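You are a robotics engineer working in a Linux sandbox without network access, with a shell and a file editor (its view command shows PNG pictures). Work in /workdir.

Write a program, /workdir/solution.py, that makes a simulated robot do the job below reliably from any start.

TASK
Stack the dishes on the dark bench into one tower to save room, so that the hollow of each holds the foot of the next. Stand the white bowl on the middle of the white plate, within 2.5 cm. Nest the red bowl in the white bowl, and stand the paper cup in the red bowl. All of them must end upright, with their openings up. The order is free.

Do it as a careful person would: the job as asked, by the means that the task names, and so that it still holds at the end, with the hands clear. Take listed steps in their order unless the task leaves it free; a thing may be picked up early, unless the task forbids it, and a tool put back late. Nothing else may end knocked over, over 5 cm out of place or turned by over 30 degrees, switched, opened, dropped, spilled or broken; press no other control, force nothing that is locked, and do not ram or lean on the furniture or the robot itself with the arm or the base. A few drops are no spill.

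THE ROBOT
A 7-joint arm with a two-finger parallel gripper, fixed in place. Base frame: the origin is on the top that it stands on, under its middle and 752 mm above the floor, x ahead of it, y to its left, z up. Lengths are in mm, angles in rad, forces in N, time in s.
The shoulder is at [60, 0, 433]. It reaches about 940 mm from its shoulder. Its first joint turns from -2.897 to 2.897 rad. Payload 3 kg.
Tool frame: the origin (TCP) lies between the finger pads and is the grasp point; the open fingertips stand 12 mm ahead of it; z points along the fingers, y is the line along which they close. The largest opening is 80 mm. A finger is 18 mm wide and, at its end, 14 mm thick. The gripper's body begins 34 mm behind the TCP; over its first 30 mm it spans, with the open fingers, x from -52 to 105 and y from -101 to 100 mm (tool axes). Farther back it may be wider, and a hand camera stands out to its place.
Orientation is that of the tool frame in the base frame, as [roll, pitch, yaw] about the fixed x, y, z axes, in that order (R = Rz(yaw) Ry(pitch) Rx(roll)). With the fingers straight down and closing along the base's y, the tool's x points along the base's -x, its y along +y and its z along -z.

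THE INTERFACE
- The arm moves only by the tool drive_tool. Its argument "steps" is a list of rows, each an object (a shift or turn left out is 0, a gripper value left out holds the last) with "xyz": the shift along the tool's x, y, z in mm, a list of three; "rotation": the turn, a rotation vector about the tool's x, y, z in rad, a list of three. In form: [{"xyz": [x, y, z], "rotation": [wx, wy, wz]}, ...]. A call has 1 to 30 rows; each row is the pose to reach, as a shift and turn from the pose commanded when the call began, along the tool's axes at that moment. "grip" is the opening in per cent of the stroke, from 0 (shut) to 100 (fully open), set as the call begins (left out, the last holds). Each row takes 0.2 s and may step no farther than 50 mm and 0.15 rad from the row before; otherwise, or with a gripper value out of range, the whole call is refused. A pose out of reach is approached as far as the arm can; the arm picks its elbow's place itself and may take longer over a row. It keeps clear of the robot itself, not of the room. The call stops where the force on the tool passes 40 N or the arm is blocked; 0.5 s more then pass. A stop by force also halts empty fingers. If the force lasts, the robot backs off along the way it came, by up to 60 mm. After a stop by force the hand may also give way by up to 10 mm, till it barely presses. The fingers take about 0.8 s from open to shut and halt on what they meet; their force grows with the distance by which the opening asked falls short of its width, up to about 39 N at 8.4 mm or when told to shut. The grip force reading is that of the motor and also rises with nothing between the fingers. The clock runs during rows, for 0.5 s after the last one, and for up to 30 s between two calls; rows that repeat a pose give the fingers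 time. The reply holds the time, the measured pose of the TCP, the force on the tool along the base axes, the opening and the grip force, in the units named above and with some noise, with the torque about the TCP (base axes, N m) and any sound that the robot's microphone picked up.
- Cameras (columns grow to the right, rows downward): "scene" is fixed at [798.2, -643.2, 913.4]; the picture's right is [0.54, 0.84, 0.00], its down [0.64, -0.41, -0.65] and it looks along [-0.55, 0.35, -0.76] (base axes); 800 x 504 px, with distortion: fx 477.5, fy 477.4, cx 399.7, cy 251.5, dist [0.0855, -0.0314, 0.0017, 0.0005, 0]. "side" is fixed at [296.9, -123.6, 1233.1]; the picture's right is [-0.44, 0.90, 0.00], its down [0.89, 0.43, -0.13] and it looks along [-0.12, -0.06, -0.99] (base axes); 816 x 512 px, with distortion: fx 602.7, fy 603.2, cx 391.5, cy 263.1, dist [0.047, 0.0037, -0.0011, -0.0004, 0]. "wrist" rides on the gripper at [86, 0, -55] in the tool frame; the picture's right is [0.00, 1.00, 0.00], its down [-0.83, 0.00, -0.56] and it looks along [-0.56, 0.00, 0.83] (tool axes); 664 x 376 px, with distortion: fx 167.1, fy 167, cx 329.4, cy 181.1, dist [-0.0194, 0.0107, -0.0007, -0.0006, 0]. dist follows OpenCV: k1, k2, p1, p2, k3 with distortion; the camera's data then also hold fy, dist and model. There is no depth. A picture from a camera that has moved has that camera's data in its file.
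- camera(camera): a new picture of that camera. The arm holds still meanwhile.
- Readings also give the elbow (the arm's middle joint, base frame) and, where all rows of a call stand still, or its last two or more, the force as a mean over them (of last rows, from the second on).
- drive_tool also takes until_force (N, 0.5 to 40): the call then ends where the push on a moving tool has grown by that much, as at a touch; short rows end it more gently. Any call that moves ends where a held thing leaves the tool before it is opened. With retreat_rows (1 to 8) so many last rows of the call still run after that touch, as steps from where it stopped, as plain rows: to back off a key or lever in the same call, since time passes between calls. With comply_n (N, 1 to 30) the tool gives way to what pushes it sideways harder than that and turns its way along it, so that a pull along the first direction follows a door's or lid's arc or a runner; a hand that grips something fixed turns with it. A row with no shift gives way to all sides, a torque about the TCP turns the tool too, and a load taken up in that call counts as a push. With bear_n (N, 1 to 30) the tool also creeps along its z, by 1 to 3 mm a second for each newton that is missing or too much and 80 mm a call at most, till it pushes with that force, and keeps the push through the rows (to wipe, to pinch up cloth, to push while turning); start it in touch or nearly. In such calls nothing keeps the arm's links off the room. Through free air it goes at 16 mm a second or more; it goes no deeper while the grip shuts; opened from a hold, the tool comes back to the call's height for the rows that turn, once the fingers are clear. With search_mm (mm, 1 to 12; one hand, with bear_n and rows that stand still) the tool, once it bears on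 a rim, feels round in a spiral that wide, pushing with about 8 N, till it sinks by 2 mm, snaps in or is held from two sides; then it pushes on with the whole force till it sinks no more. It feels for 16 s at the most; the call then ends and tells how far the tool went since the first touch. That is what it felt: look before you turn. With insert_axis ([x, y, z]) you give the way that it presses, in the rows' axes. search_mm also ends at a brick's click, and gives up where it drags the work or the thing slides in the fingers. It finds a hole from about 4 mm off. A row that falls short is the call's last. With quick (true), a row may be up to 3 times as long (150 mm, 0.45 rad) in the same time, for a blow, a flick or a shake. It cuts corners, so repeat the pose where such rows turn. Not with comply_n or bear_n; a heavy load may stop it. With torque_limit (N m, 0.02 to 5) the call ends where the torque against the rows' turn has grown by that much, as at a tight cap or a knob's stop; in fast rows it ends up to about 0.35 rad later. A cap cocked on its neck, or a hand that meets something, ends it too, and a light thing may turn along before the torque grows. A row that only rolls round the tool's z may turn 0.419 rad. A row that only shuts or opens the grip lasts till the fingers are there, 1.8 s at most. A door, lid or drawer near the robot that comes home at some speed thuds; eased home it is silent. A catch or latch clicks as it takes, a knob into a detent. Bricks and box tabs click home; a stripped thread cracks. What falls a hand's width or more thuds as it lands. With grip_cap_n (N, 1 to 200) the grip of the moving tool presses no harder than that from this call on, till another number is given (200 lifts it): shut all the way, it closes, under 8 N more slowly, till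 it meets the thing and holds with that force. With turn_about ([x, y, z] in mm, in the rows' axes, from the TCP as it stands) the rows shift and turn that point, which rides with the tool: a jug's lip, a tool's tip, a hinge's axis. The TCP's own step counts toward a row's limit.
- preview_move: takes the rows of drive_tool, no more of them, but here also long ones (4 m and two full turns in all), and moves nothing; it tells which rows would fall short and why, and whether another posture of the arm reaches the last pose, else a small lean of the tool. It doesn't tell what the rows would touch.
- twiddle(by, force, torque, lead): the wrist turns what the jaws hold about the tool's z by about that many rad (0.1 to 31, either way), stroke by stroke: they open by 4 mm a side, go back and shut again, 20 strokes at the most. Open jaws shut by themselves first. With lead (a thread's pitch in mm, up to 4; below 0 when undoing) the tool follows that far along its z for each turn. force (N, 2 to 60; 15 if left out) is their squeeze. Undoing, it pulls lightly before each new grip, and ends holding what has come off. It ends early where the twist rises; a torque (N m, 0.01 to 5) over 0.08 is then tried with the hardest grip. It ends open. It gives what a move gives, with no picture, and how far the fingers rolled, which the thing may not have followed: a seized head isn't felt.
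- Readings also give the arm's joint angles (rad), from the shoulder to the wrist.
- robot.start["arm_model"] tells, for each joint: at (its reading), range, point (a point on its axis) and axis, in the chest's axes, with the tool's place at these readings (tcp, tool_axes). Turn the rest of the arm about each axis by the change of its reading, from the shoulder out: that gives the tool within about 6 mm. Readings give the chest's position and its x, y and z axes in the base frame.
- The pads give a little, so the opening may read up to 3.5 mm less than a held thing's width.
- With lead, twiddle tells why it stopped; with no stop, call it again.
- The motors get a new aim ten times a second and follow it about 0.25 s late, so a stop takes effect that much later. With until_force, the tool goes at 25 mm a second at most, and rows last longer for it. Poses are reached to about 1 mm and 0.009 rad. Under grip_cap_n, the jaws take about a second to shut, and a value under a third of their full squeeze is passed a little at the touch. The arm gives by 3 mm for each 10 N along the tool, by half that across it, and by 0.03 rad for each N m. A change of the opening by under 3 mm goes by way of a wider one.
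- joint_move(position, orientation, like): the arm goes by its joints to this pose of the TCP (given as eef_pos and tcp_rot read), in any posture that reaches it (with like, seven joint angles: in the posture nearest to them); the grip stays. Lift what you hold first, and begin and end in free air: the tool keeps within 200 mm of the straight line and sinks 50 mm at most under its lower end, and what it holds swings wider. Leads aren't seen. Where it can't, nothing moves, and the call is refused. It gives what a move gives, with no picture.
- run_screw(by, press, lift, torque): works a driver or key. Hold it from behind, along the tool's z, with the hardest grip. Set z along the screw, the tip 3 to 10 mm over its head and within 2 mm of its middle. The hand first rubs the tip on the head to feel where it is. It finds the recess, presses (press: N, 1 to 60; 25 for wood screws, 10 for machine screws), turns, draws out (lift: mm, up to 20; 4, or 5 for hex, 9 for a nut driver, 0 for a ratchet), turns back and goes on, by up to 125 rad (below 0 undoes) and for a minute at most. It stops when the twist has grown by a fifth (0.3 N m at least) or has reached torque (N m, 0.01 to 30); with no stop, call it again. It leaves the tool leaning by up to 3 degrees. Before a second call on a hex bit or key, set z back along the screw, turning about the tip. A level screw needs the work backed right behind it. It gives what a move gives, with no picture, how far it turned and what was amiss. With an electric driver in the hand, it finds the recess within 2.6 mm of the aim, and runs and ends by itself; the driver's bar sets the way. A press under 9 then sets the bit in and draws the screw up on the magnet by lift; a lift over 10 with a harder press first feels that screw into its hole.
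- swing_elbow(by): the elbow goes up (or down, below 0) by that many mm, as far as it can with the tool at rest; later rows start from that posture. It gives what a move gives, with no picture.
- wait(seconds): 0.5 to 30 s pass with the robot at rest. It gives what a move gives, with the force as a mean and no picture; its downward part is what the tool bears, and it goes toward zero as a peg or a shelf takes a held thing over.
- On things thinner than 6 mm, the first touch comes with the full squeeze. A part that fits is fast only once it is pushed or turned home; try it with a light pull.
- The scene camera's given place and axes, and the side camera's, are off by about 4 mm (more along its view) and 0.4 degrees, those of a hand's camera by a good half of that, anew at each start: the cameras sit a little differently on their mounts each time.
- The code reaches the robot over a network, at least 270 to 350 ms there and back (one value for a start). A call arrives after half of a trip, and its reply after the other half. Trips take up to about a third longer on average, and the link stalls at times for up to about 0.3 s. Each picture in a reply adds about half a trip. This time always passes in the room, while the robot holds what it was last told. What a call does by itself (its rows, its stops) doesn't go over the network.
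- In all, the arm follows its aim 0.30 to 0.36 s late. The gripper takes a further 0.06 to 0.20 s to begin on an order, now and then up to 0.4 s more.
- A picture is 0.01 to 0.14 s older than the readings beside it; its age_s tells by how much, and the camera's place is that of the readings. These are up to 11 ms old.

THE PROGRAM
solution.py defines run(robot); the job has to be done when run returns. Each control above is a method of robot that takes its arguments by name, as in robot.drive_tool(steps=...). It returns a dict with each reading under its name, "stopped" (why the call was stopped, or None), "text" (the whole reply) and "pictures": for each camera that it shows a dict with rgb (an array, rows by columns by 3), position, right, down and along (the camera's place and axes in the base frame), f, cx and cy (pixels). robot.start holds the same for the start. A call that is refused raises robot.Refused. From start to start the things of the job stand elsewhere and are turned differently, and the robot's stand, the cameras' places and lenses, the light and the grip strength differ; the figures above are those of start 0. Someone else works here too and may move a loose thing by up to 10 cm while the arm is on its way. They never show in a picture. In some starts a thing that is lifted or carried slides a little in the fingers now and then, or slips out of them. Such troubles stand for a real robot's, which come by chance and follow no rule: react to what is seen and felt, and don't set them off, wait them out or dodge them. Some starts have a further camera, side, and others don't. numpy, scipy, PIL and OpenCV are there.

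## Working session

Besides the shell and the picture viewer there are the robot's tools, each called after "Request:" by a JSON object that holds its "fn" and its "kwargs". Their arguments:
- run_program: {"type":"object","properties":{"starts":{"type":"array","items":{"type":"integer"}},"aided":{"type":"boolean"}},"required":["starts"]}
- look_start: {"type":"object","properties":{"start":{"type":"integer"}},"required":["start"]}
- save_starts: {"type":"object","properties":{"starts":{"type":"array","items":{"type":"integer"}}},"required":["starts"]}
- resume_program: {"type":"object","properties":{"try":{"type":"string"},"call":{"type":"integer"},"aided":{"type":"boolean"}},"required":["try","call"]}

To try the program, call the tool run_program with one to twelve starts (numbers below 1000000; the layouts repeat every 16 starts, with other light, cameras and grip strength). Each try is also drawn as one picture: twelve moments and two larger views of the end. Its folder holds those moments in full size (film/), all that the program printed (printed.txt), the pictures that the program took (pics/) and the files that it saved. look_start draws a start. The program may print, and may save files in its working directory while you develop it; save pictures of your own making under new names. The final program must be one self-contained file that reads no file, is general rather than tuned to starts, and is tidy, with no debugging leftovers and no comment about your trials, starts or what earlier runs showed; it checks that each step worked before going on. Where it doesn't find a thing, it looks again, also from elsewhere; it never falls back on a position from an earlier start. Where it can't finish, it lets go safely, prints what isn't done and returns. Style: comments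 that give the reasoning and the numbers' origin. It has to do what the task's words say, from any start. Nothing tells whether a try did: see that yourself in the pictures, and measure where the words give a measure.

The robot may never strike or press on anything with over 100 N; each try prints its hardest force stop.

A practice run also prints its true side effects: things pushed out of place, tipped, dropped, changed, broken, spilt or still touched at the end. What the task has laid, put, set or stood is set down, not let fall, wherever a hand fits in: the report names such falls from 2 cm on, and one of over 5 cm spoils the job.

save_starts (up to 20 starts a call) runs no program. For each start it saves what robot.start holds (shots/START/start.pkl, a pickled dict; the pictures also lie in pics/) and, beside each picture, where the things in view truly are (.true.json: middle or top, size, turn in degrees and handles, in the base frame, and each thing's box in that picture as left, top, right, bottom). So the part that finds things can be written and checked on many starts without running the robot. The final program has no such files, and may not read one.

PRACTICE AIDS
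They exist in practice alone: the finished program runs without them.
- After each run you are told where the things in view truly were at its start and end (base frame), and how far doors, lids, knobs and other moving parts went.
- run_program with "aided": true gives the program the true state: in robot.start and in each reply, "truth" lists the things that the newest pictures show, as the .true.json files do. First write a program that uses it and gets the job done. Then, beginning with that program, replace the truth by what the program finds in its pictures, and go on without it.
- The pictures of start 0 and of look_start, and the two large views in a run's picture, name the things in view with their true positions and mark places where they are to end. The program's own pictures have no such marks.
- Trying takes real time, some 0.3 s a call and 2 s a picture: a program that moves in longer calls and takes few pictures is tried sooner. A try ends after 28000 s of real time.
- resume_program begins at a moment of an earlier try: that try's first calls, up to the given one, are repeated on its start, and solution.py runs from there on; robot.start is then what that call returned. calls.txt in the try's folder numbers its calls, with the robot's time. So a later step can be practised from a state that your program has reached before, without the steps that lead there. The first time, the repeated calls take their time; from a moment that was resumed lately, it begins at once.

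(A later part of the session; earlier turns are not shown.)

View /workdir/dev/m_scene_0.png

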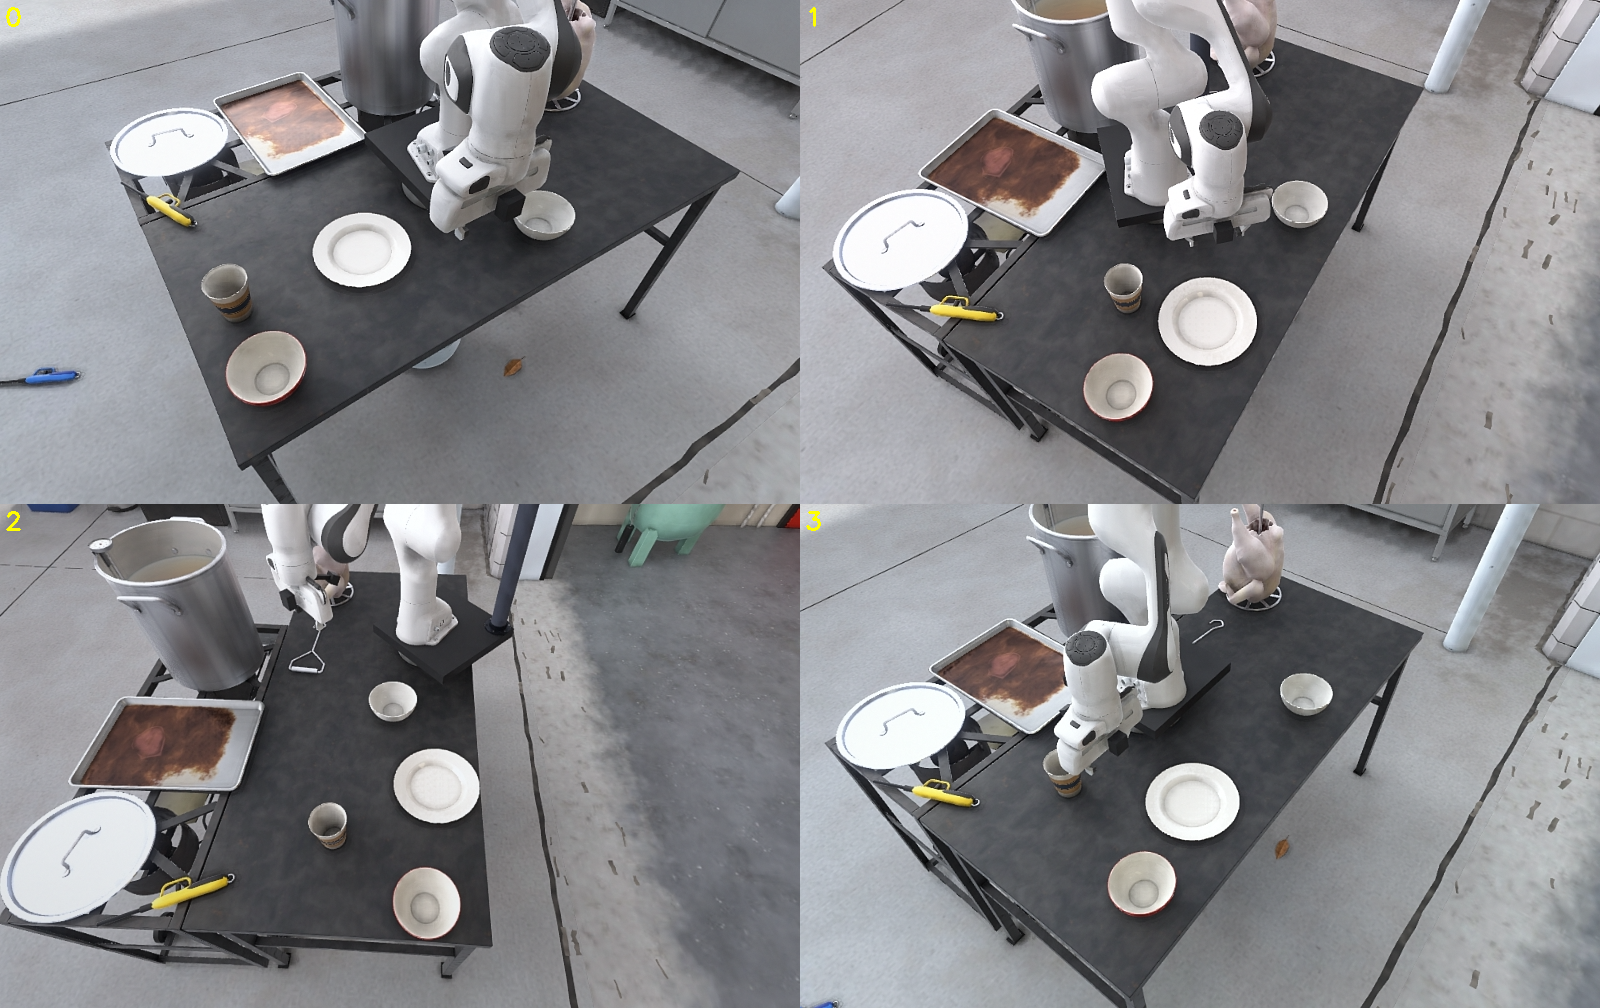

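View /workdir/dev/m_scene_1.png

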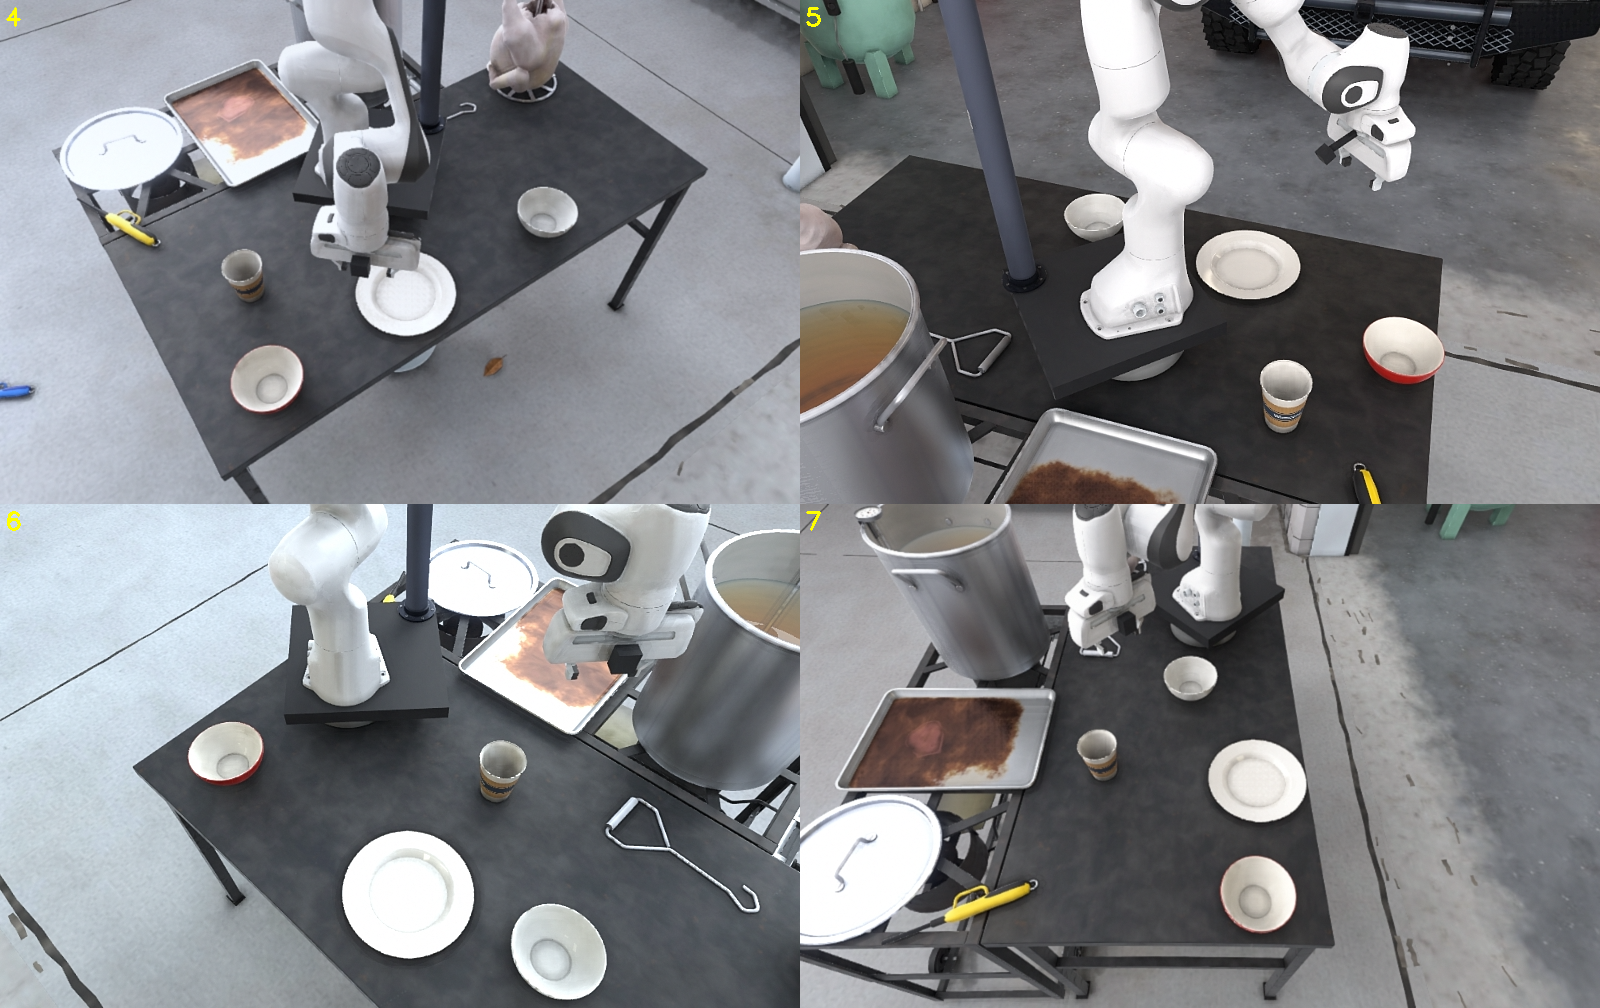

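View /workdir/dev/m_scene_2.png

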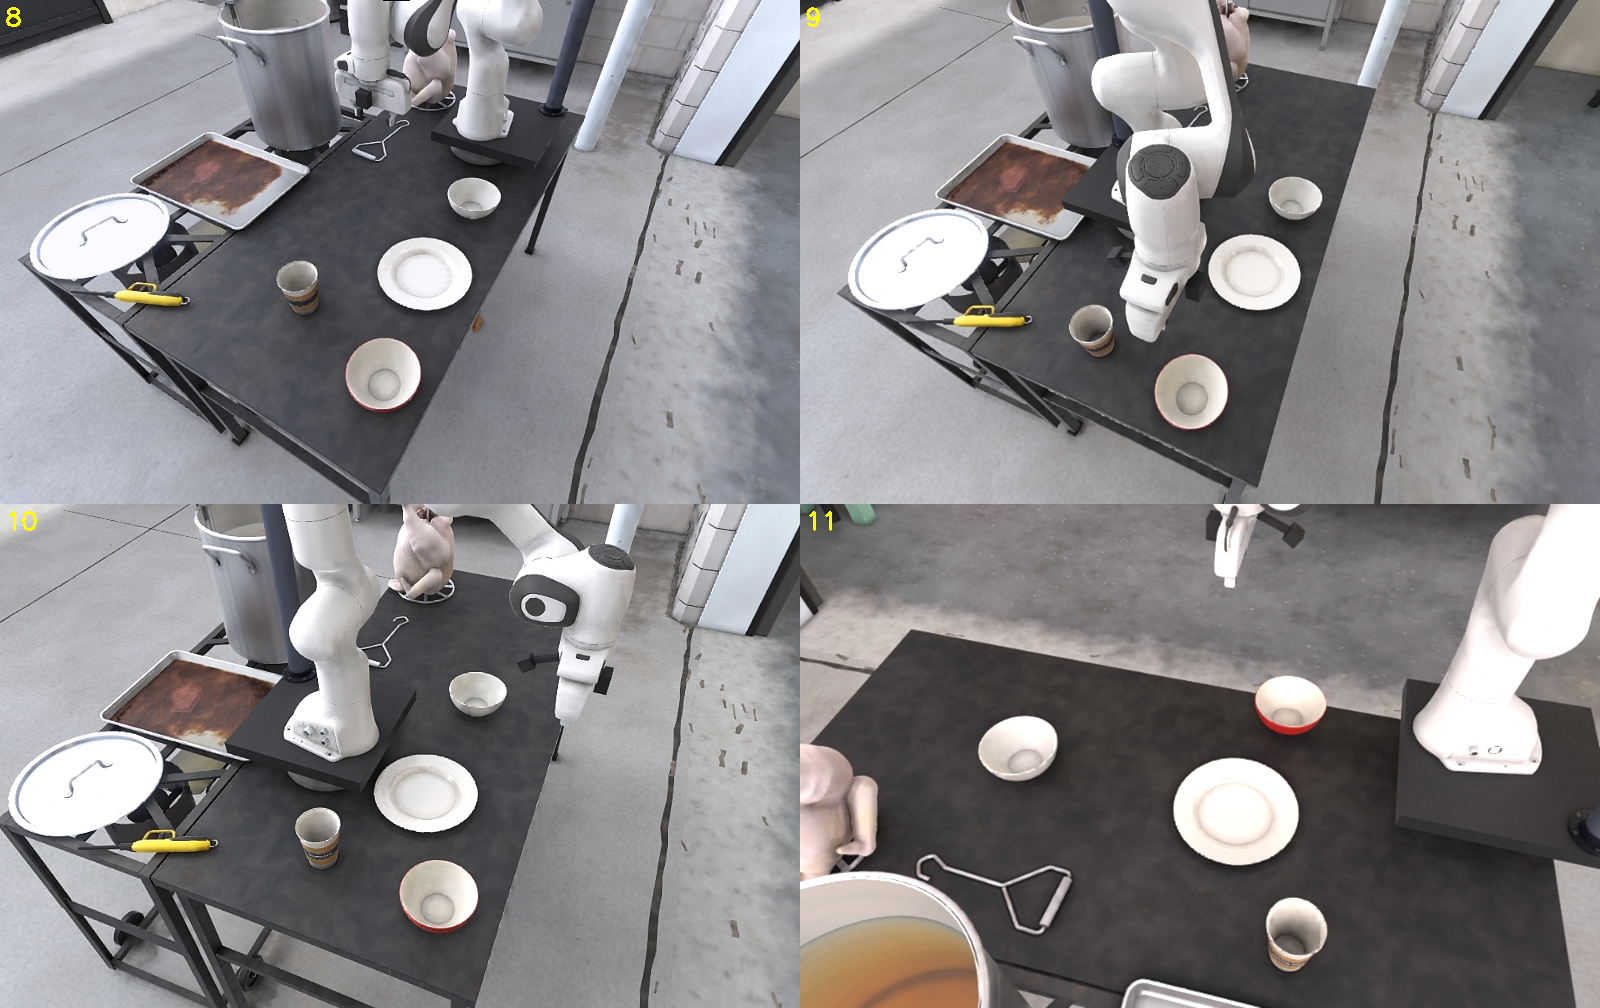

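View /workdir/dev/m_scene_3.png

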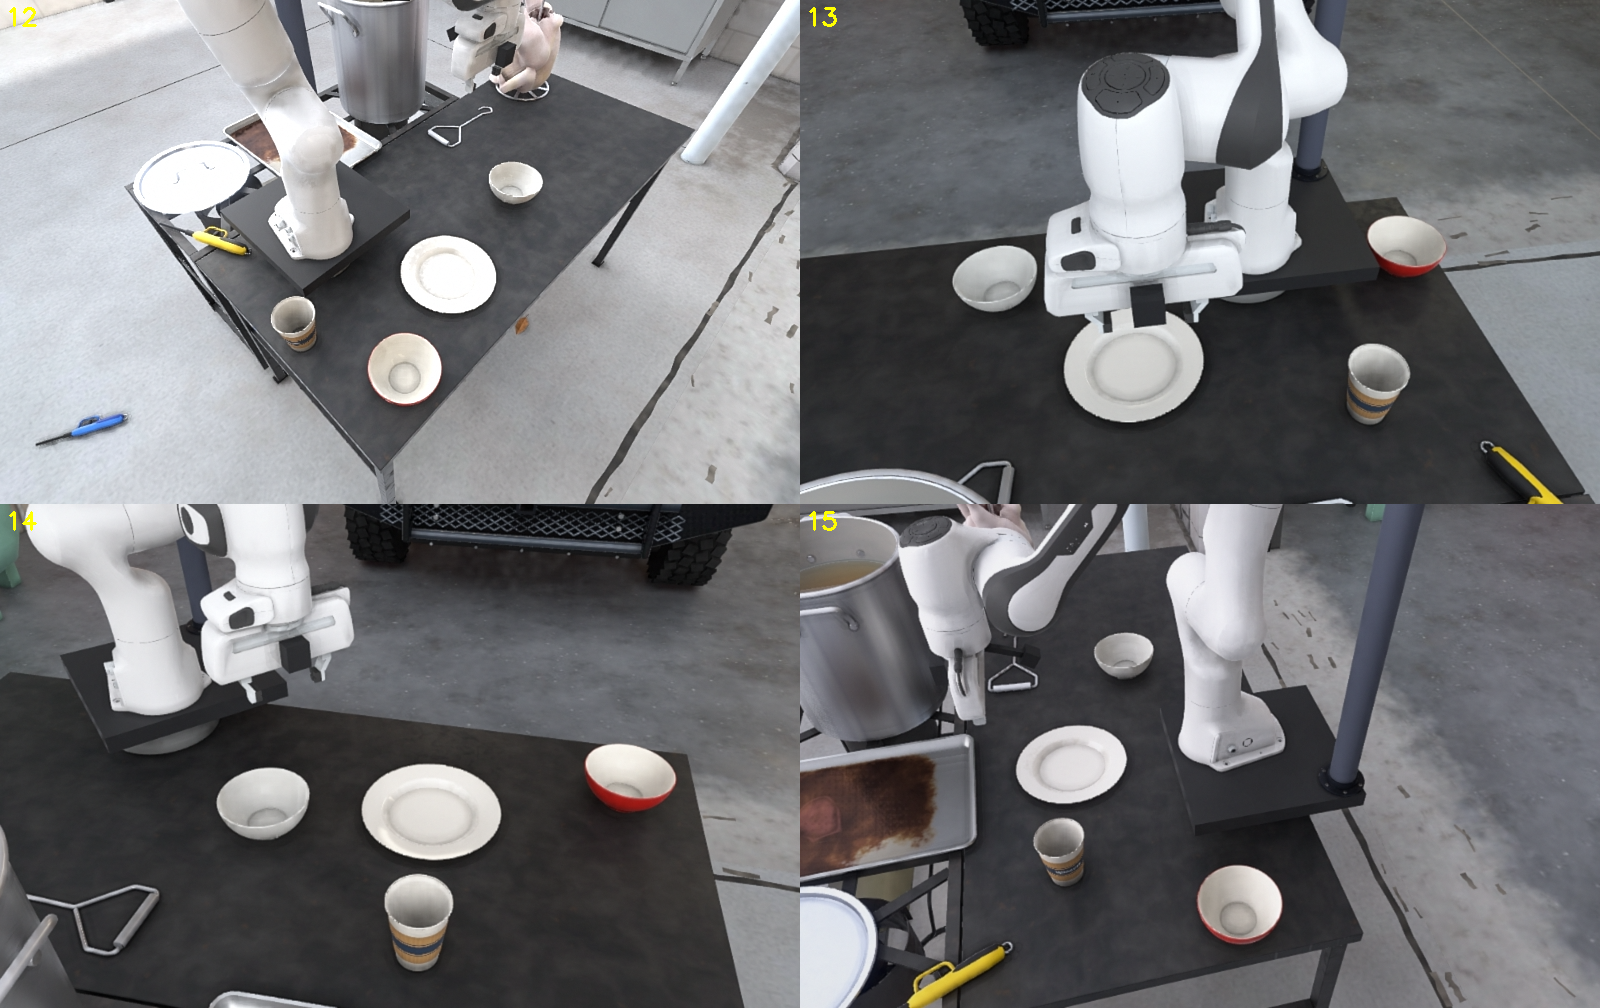

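```bash
cd /workdir; python3 - <<'E'
import cv2,numpy as np
for cam in ['side','wrist']:
    ims=[cv2.imread(f'dev/m_{cam}_{p}.png') for p in range(4)]
    big=np.vstack([np.hstack(ims[:2]),np.hstack(ims[2:])])
    cv2.imwrite(f'dev/m_{cam}_all.png',cv2.resize(big,None,fx=0.6,fy=0.6,interpolation=cv2.INTER_AREA))
E
```

```text
(no output)
```

View /workdir/dev/m_side_all.png

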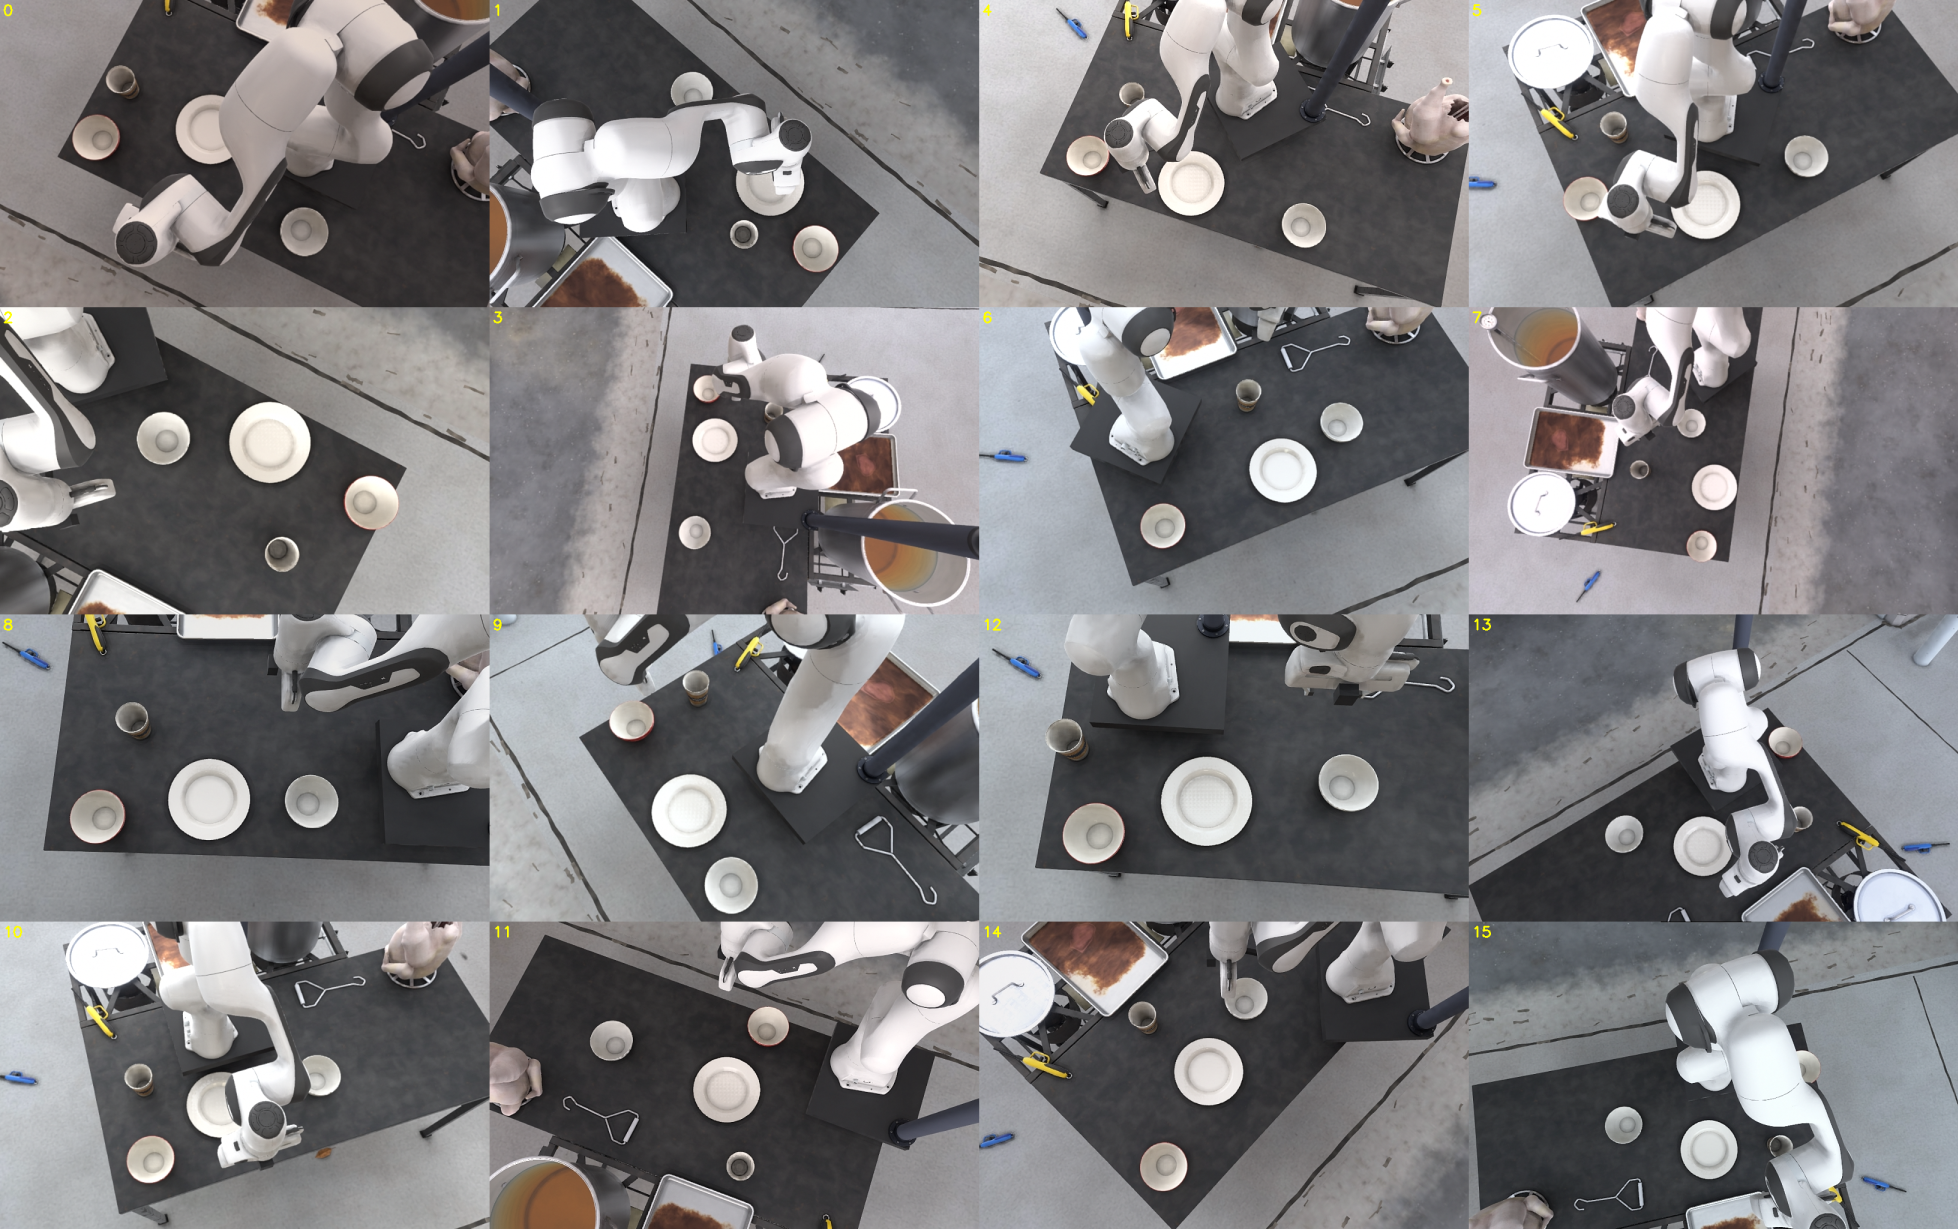

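View /workdir/dev/m_wrist_all.png

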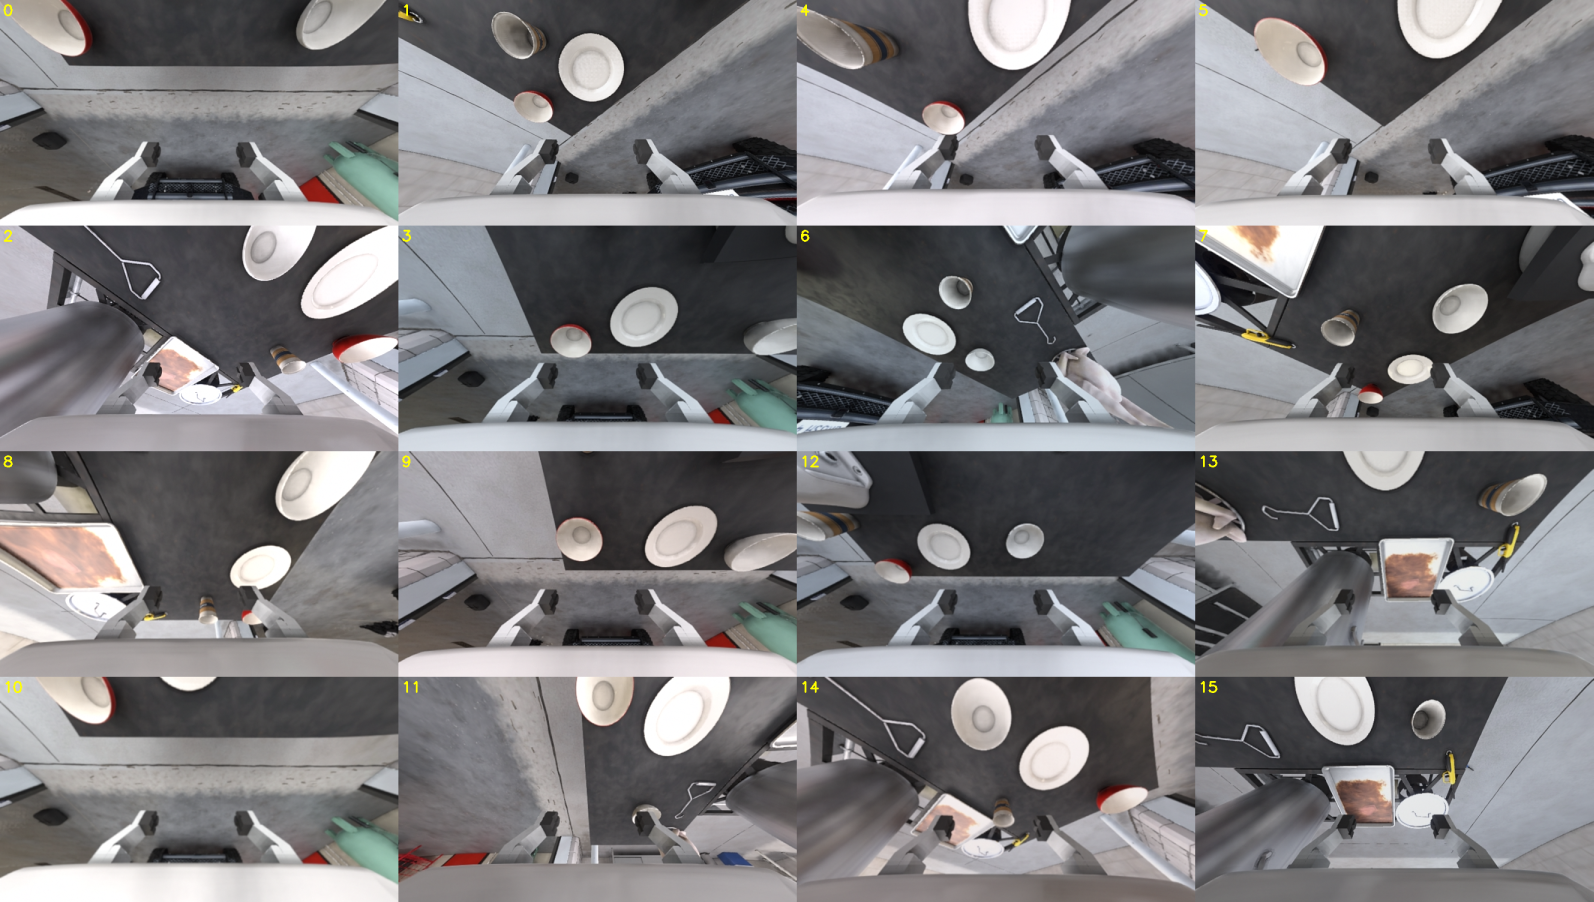

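```bash
cd /workdir; cat > dev/common.py <<'E'
import pickle,json,glob,numpy as np,cv2
def load(i): return pickle.load(open(f'/workdir/shots/{i}/start.pkl','rb'))
def truth(i):
    seen={}
    for f in glob.glob(f'/workdir/shots/{i}/pics/*.true.json'):
        for o in json.load(open(f))['things']: seen[o['name']]=o
    return seen
def project(p,P):
    P=np.asarray(P,float)-np.asarray(p['position'])
    z=P@np.asarray(p['along']); x=P@np.asarray(p['right'])/z; y=P@np.asarray(p['down'])/z
    k1,k2,p1,p2,k3=p['dist']; r2=x*x+y*y; g=1+k1*r2+k2*r2*r2+k3*r2**3
    return np.stack([p['cx']+p['f']*(x*g+2*p1*x*y+p2*(r2+2*x*x)),p['cy']+p['fy']*(y*g+p1*(r2+2*y*y)+2*p2*x*y)],-1)
E
python3 - <<'E'
import sys;sys.path.insert(0,'dev')
from common import *
rows=[]
for i in [14,5]:
    s=load(i);t=truth(i);p=s['pictures']['scene'];r=[]
    for n in ['basting bowl','dip bowl','paper cup','serving plate']:
        u,v=project(p,t[n]['centre']); h=80 if n=='serving plate' else 60
        r.append(cv2.resize(cv2.getRectSubPix(p['rgb'][:,:,::-1].copy(),(2*h,2*h),(u,v)),(400,400),interpolation=cv2.INTER_CUBIC))
    rows.append(np.hstack(r))
cv2.imwrite('dev/zoom.png',np.vstack(rows))
for i in range(16):
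    s=load(i);print(i,s['joint angles'],s['elbow'])
E
```

```text
0 [0.237, -0.354, -0.824, 2.529, -0.339, 0.885, -0.337] [20.6, -73.2, 748.3]
1 [0.12, -0.424, 0.017, 2.733, 0.009, 0.833, 0.129] [5.3, -3.1, 752.2]
2 [-0.063, -0.36, -0.01, 2.752, -0.005, 0.749, -0.068] [28.5, 0.1, 758.3]
3 [-1.124, -0.202, -0.003, 2.672, -0.002, 0.672, -1.126] [69.2, -15.5, 760.7]
4 [0.284, -0.122, 0.049, 2.62, 0.01, 0.646, 0.325] [98.3, 16.2, 754.4]
5 [0.295, -0.164, -0.436, 2.62, -0.112, 0.674, -0.051] [94.0, -26.5, 755.7]
6 [0.979, -0.101, 0.056, 2.372, 0.007, 0.873, 1.03] [83.5, 43.3, 755.1]
7 [-1.319, -0.061, -0.016, 2.55, -0.002, 0.653, -1.333] [73.6, -60.9, 754.6]
8 [-0.391, -0.178, -0.014, 2.702, -0.003, 0.618, -0.4] [83.4, -9.8, 759.1]
9 [-1.051, -0.106, -0.009, 2.524, -0.002, 0.724, -1.058] [83.2, -44.2, 754.7]
10 [-0.002, -0.12, -0.012, 2.429, -0.002, 0.833, -0.012] [103.0, -0.6, 754.8]
11 [0.059, -0.19, -0.192, 2.475, -0.047, 0.855, -0.098] [84.8, -15.9, 759.5]
12 [1.272, -0.288, 0.031, 2.503, 0.012, 0.925, 1.297] [53.5, -8.6, 758.2]
13 [0.187, -0.358, -0.695, 2.515, -0.284, 0.927, -0.302] [16.4, -60.5, 750.3]
14 [0.15, -0.19, 0.042, 2.604, 0.012, 0.728, 0.183] [78.7, 7.9, 757.1]
15 [0.201, -0.3, 0.03, 2.534, 0.01, 0.908, 0.222] [42.5, 1.8, 758.1]
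```

View /workdir/dev/zoom.png

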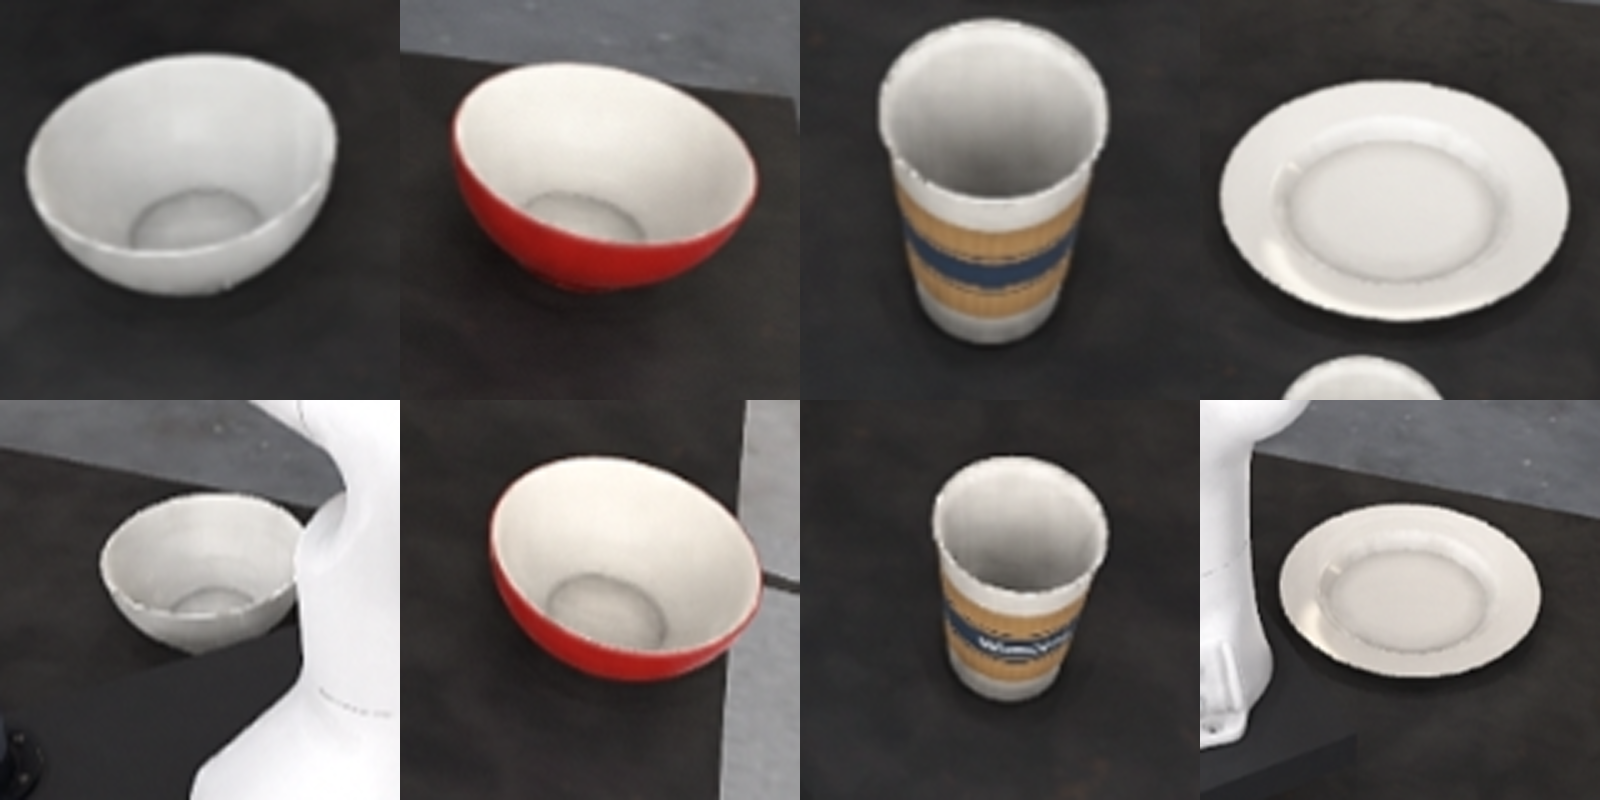

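Request:
{"fn": "save_starts", "kwargs": {"starts": [16,17,18,19,20,21,22,23,24,25,26,27,28,29,30,31,1000,5003,77777,123456]}}

```text
shots/16: start.pkl, pics/000_scene.true.json, pics/000_wrist.true.json, pics/000_side.true.json
shots/17: start.pkl, pics/000_scene.true.json, pics/000_wrist.true.json, pics/000_side.true.json
shots/18: start.pkl, pics/000_scene.true.json, pics/000_wrist.true.json, pics/000_side.true.json
shots/19: start.pkl, pics/000_scene.true.json, pics/000_wrist.true.json, pics/000_side.true.json
shots/20: start.pkl, pics/000_scene.true.json, pics/000_wrist.true.json, pics/000_side.true.json
shots/21: start.pkl, pics/000_scene.true.json, pics/000_wrist.true.json, pics/000_side.true.json
shots/22: start.pkl, pics/000_scene.true.json, pics/000_wrist.true.json, pics/000_side.true.json
shots/23: start.pkl, pics/000_scene.true.json, pics/000_wrist.true.json, pics/000_side.true.json
shots/24: start.pkl, pics/000_scene.true.json, pics/000_wrist.true.json, pics/000_side.true.json
shots/25: start.pkl, pics/000_scene.true.json, pics/000_wrist.true.json, pics/000_side.true.json
shots/26: start.pkl, pics/000_scene.true.json, pics/000_wrist.true.json, pics/000_side.true.json
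shots/27: start.pkl, pics/000_scene.true.json, pics/000_wrist.true.json, pics/000_side.true.json
shots/28: start.pkl, pics/000_scene.true.json, pics/000_wrist.true.json, pics/000_side.true.json
shots/29: start.pkl, pics/000_scene.true.json, pics/000_wrist.true.json, pics/000_side.true.json
shots/30: start.pkl, pics/000_scene.true.json, pics/000_wrist.true.json, pics/000_side.true.json
shots/31: start.pkl, pics/000_scene.true.json, pics/000_wrist.true.json, pics/000_side.true.json
shots/1000: start.pkl, pics/000_scene.true.json, pics/000_wrist.true.json, pics/000_side.true.json
shots/5003: start.pkl, pics/000_scene.true.json, pics/000_wrist.true.json, pics/000_side.true.json
shots/77777: start.pkl, pics/000_scene.true.json, pics/000_wrist.true.json, pics/000_side.true.json
shots/123456: start.pkl, pics/000_scene.true.json, pics/000_wrist.true.json, pics/000_side.true.json
```

```bash
cd /workdir; python3 - <<'E'
import sys;sys.path.insert(0,'dev')
from common import *
for i in [0,16,1000,123456,1,17,77777,2,18,11,27,5003]:
    s=load(i);t=truth(i)
    print(i,i%16,s['eef_pos'],{c:(p['position'].round().tolist(),p['f']) for c,p in s['pictures'].items()},[ (t[n]['centre'][:2],t[n]['size'][0]) for n in ['basting bowl','dip bowl','paper cup','serving plate'] if n in t])
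E
cat > solution.py <<'E'
import numpy as np, pickle
from scipy.spatial.transform import Rotation as Rot
class Arm:
    def __init__(s,robot): s.r=robot; s.last=robot.start
    def pose(s): return np.array(s.last['eef_pos'],float),Rot.from_euler('xyz',s.last['tcp_rot']).as_matrix()
    def go(s,p,R,step=40,**kw):
        p0,R0=s.pose(); d=R0.T@(np.array(p,float)-p0); w=Rot.from_matrix(R0.T@R).as_rotvec()
        n=int(max(1,np.ceil(np.linalg.norm(d)/step),np.ceil(np.linalg.norm(w)/0.13)))
        rows=[{'xyz':(d*k/n).tolist(),'rotation':(w*k/n).tolist()} for k in range(1,n+1)]
        s.last=s.r.drive_tool(steps=rows,**kw); s.show(); return s.last
    def grip(s,g,**kw):
        s.last=s.r.drive_tool(steps=[{'xyz':[0,0,0]}],grip=g,**kw); s.show(); return s.last
    def show(s):
        l=s.last; print(l['clock'],l['eef_pos'],l['tcp_rot'],'F',l['wrist_force'],'T',l['wrist_torque'],'w',l['width'],l['grasp_force'],l['joint angles'],l['stopped'],list(l.get('pictures',{})))
def frame(az,tilt,sgn=1):
    u=np.array([np.cos(az),np.sin(az),0]); up=np.array([0,0,1.])
    z=-up*np.cos(tilt)-u*np.sin(tilt); y=sgn*(u*np.cos(tilt)-up*np.sin(tilt))
    return np.column_stack([np.cross(y,z),y,z])
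def run(robot):
    a=Arm(robot)
    T={o['name']:o for o in robot.start['truth']} if isinstance(robot.start['truth'],list) else robot.start['truth']
    print(T)
    def pic(c='wrist'):
        r=robot.camera(camera=c); print([k for k in r], r.get('truth')); return r
    # side views of the white bowl, fingers leaning back so that the camera sees the profile
    W=np.array(T['basting bowl']['centre']); D=np.array(T['dip bowl']['centre']); C=np.array(T['paper cup']['centre']); P=np.array(T['serving plate']['centre'])
    down=frame(np.pi/2,0)
    print(down)
    a.go([W[0]+60,W[1],200],down); print(a.last['text']); pic()
    a.go([W[0]-150,W[1],200],down)
    a.go([C[0]-110,C[1],200],down)
    a.go([C[0]-110,C[1],50],down); pic()
    a.go([C[0]-110,C[1],200],down)
    a.go([C[0]+60,C[1],200],down); pic()
    a.go([D[0]-130,D[1]-40,200],down); 
    a.go([P[0]+60,P[1],200],down); pic()
    a.go([W[0]-130,W[1],200],down)
    a.go([W[0]-130,W[1],20],down); pic()
    a.go([W[0]-130,W[1],200],down)
    for tilt in [0.3]:
        az=-np.pi/2; u=np.array([np.cos(az),np.sin(az),0])
        R=frame(az,tilt,-1)
        g=np.array([W[0],W[1],0])+u*71+[0,0,62]
        a.go(g+[0,0,100],R,grip=60); pic()
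        a.go(g-R[:,2]*40,R); pic()
        a.go(g,R,step=10,until_force=5); pic()
        a.grip(0); print(a.last['text']); pic()
        a.go(g+[0,0,40],R,step=10); pic(); pic('scene')
        a.last=robot.wait(seconds=1); a.show();print(a.last['text'])
        a.go(g+[0,0,-10],R,step=5,until_force=3);print(a.last['text']); pic()
        a.grip(50); pic()
        a.go(g-R[:,2]*60,R); pic()
E
```

```text
0 0 [419.8, -243.0, 359.4] {'scene': ([798.0, -643.0, 913.0], 477.5), 'wrist': ([335.0, -242.0, 414.0], 167.1), 'side': ([297.0, -124.0, 1233.0], 602.7)} [([277.0, 105.0], 150.0), ([296.0, -630.0], 150.0), ([97.0, -630.0], 90.0), ([101.0, -313.0], 240.0)]
16 0 [158.5, -535.2, 338.6] {'scene': ([766.0, -532.0, 993.0], 501.4), 'wrist': ([74.0, -535.0, 393.0], 167.1), 'side': ([475.0, 25.0, 1173.0], 621.9)} [([277.0, 105.0], 150.0), ([296.0, -630.0], 150.0), ([97.0, -630.0], 90.0), ([101.0, -313.0], 240.0)]
1000 8 [402.2, 327.2, 293.7] {'scene': ([745.0, 622.0, 986.0], 628.8), 'wrist': ([316.0, 328.0, 348.0], 167.1), 'side': ([585.0, -167.0, 1145.0], 563.4)} [([333.0, 105.0], 150.0), ([927.0, 166.0], 150.0), ([846.0, -110.0], 90.0), ([624.0, 100.0], 240.0)]
123456 0 [316.5, -360.5, 356.8] {'scene': ([-477.0, -636.0, 904.0], 643.9), 'wrist': ([232.0, -360.0, 411.0], 167.1), 'side': ([290.0, -294.0, 1236.0], 380.5)} [([277.0, 105.0], 150.0), ([296.0, -630.0], 150.0), ([97.0, -630.0], 90.0), ([101.0, -313.0], 240.0)]
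1 1 [429.0, 50.5, 350.2] {'scene': ([1048.0, -146.0, 1247.0], 559.7), 'wrist': ([343.0, 50.0, 405.0], 167.1), 'side': ([277.0, -152.0, 1478.0], 695.2)} [([180.0, 360.0], 150.0), ([569.0, -201.0], 150.0), ([335.0, -145.0], 90.0), ([440.0, 34.0], 240.0)]
17 1 [455.7, 238.8, 352.3] {'scene': ([894.0, -660.0, 1103.0], 583.2), 'wrist': ([370.0, 237.0, 407.0], 167.1), 'side': ([663.0, 264.0, 1440.0], 695.2)} [([180.0, 360.0], 150.0), ([569.0, -202.0], 150.0), ([334.0, -145.0], 90.0), ([440.0, 34.0], 240.0)]
77777 1 [438.6, 11.4, 387.9] {'scene': ([949.0, -31.0, 894.0], 435.4), 'wrist': ([354.0, 10.0, 442.0], 167.1), 'side': ([57.0, -155.0, 1452.0], 695.2)} [([180.0, 360.0], 150.0), ([569.0, -201.0], 150.0), ([335.0, -145.0], 90.0), ([440.0, 34.0], 240.0)]
2 2 [434.9, -27.5, 325.7] {'scene': ([842.0, 791.0, 961.0], 385.2), 'wrist': ([348.0, -26.0, 380.0], 167.1), 'side': ([531.0, 300.0, 1170.0], 653.2)} [([306.0, 157.0], 150.0), ([649.0, 662.0], 150.0), ([705.0, 378.0], 90.0), ([399.0, 448.0], 240.0)]
18 2 [458.1, 321.7, 291.4] {'scene': ([1052.0, 424.0, 936.0], 586.0), 'wrist': ([372.0, 321.0, 346.0], 167.1), 'side': ([401.0, 210.0, 1159.0], 477.7)} [([306.0, 157.0], 150.0), ([649.0, 662.0], 150.0), ([705.0, 378.0], 90.0), ([399.0, 448.0], 240.0)]
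11 11 [509.9, -60.8, 361.8] {'scene': ([356.0, 814.0, 952.0], 571.6), 'wrist': ([426.0, -60.0, 416.0], 167.1), 'side': ([315.0, 535.0, 1481.0], 695.2)} [([876.0, 212.0], 150.0), ([372.0, -40.0], 150.0), ([293.0, 462.0], 90.0), ([432.0, 222.0], 240.0)]
27 11 [469.3, 286.1, 342.2] {'scene': ([968.0, 699.0, 954.0], 463.0), 'wrist': ([385.0, 286.0, 397.0], 167.1), 'side': ([876.0, 196.0, 1512.0], 591.3)} [([876.0, 212.0], 150.0), ([372.0, -40.0], 150.0), ([293.0, 462.0], 90.0), ([432.0, 222.0], 240.0)]
5003 11 [368.8, 375.7, 329.8] {'scene': ([715.0, 834.0, 945.0], 631.4), 'wrist': ([282.0, 376.0, 384.0], 167.1), 'side': ([481.0, 431.0, 1525.0], 695.2)} [([876.0, 212.0], 150.0), ([372.0, -40.0], 150.0), ([293.0, 462.0], 90.0), ([432.0, 222.0], 240.0)]
```

Request:
{"fn": "run_program", "kwargs": {"starts": [6], "aided": true}}

```text
start 6: the program ran to its end; ended at 51 s after 34 calls; force stops 0; side effects: none; picture: runs/003_start6/film.png
truly, at the start (base frame, mm): basting bowl middle [641.0, 341.0, 34.0], turned -25.0 degrees; serving plate middle [511.0, 106.0, 13.0], turned 63.0 degrees; dip bowl middle [208.0, -249.0, 34.0], turned -148.0 degrees; paper cup middle [293.0, 304.0, 56.0], turned -8.0 degrees; lifting hook middle [467.0, 634.0, 7.0], turned 41.0 degrees; frying pot middle [170.0, 789.0, 194.0], turned -132.0 degrees
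truly, at the end (base frame, mm): basting bowl middle [639.0, 339.0, 34.0], turned -22.0 degrees; serving plate middle [511.0, 106.0, 13.0], turned 63.0 degrees; dip bowl middle [208.0, -249.0, 34.0], turned -148.0 degrees; paper cup middle [293.0, 304.0, 56.0], turned -8.0 degrees; lifting hook middle [467.0, 634.0, 7.0], turned 41.0 degrees
': 1, 'foot_top_z': [-1.0, 70.0]}, {'name': 'serving plate', 'centre': [511.0, 106.0, 13.0], 'size': [240.0, 240.0, 26.0], 'yaw': 63.0, 'tilt': 0, 'foot_top_z': [0.0, 26.0]}, {'name': 'dip bowl', 'centre': [208.0, -249.0, 34.0], 'size': [150.0, 148.0, 68.0], 'yaw': -148.0, 'tilt': 0, 'foot_top_z': [0.0, 68.0]}, {'name': 'paper cup', 'centre': [293.0, 304.0, 56.0], 'size': [90.0, 88.0, 112.0], 'yaw': -8.0, 'tilt': 0, 'foot_top_z': [0.0, 112.0]}, {'name': 'lifting hook', 'centre': [467.0, 634.0, 7.0], 'size': [282.0, 126.0, 17.0], 'yaw': 41.0, 'tilt': 0, 'foot_top_z': [-1.0, 16.0], 'handles': [[366.0, 546.0, 8.0]]}]
48.3 [641.5, 269.4, 63.5] [2.839, 0.002, -3.14] F [0.3, 0.9, -0.1] T [-0.04, 0.0, 0.01] w 39.9 0.0 [-2.03, -1.145, 2.339, 1.723, 1.494, 0.923, -0.499] None []
['stopped', 'text', 'taken', 'truth', 'pictures'] [{'name': 'basting bowl', 'centre': [639.0, 339.0, 34.0], 'size': [150.0, 148.0, 68.0], 'yaw': -22.0, 'tilt': 0, 'foot_top_z': [0.0, 68.0]}, {'name': 'serving plate', 'centre': [511.0, 106.0, 13.0], 'size': [240.0, 240.0, 26.0], 'yaw': 63.0, 'tilt': 0, 'foot_top_z': [0.0, 26.0]}, {'name': 'dip bowl', 'centre': [208.0, -249.0, 34.0], 'size': [150.0, 148.0, 68.0], 'yaw': -148.0, 'tilt': 0, 'foot_top_z': [0.0, 68.0]}, {'name': 'paper cup', 'centre': [293.0, 304.0, 56.0], 'size': [90.0, 88.0, 112.0], 'yaw': -8.0, 'tilt': 0, 'foot_top_z': [0.0, 112.0]}, {'name': 'lifting hook', 'centre': [467.0, 634.0, 7.0], 'size': [282.0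, 126.0, 17.0], 'yaw': 41.0, 'tilt': 0, 'foot_top_z': [-1.0, 16.0], 'handles': [[366.0, 546.0, 8.0]]}]
50.2 [640.9, 253.6, 120.2] [2.838, 0.003, -3.14] F [-0.5, -0.4, 0.5] T [0.01, -0.02, 0.01] w 39.9 0.1 [-1.981, -1.035, 2.253, 1.817, 1.428, 0.976, -0.494] None []
['stopped', 'text', 'taken', 'truth', 'pictures'] [{'name': 'basting bowl', 'centre': [639.0, 339.0, 34.0], 'size': [150.0, 148.0, 68.0], 'yaw': -22.0, 'tilt': 0, 'foot_top_z': [0.0, 68.0]}, {'name': 'serving plate', 'centre': [511.0, 106.0, 13.0], 'size': [240.0, 240.0, 26.0], 'yaw': 63.0, 'tilt': 0, 'foot_top_z': [0.0, 26.0]}, {'name': 'dip bowl', 'centre': [208.0, -249.0, 34.0], 'size': [150.0, 148.0, 68.0], 'yaw': -148.0, 'tilt': 0, 'foot_top_z': [0.0, 68.0]}, {'name': 'paper cup', 'centre': [293.0, 304.0, 56.0], 'size': [90.0, 88.0, 112.0], 'yaw': -8.0, 'tilt': 0, 'foot_top_z': [0.0, 112.0]}, {'name': 'lifting hook', 'centre': [467.0, 634.0, 7.0], 'size': [282.0, 126.0, 17.0], 'yaw': 41.0, 'tilt': 0, 'foot_top_z': [-1.0, 16.0], 'handles': [[366.0, 546.0, 8.0]]}]
```

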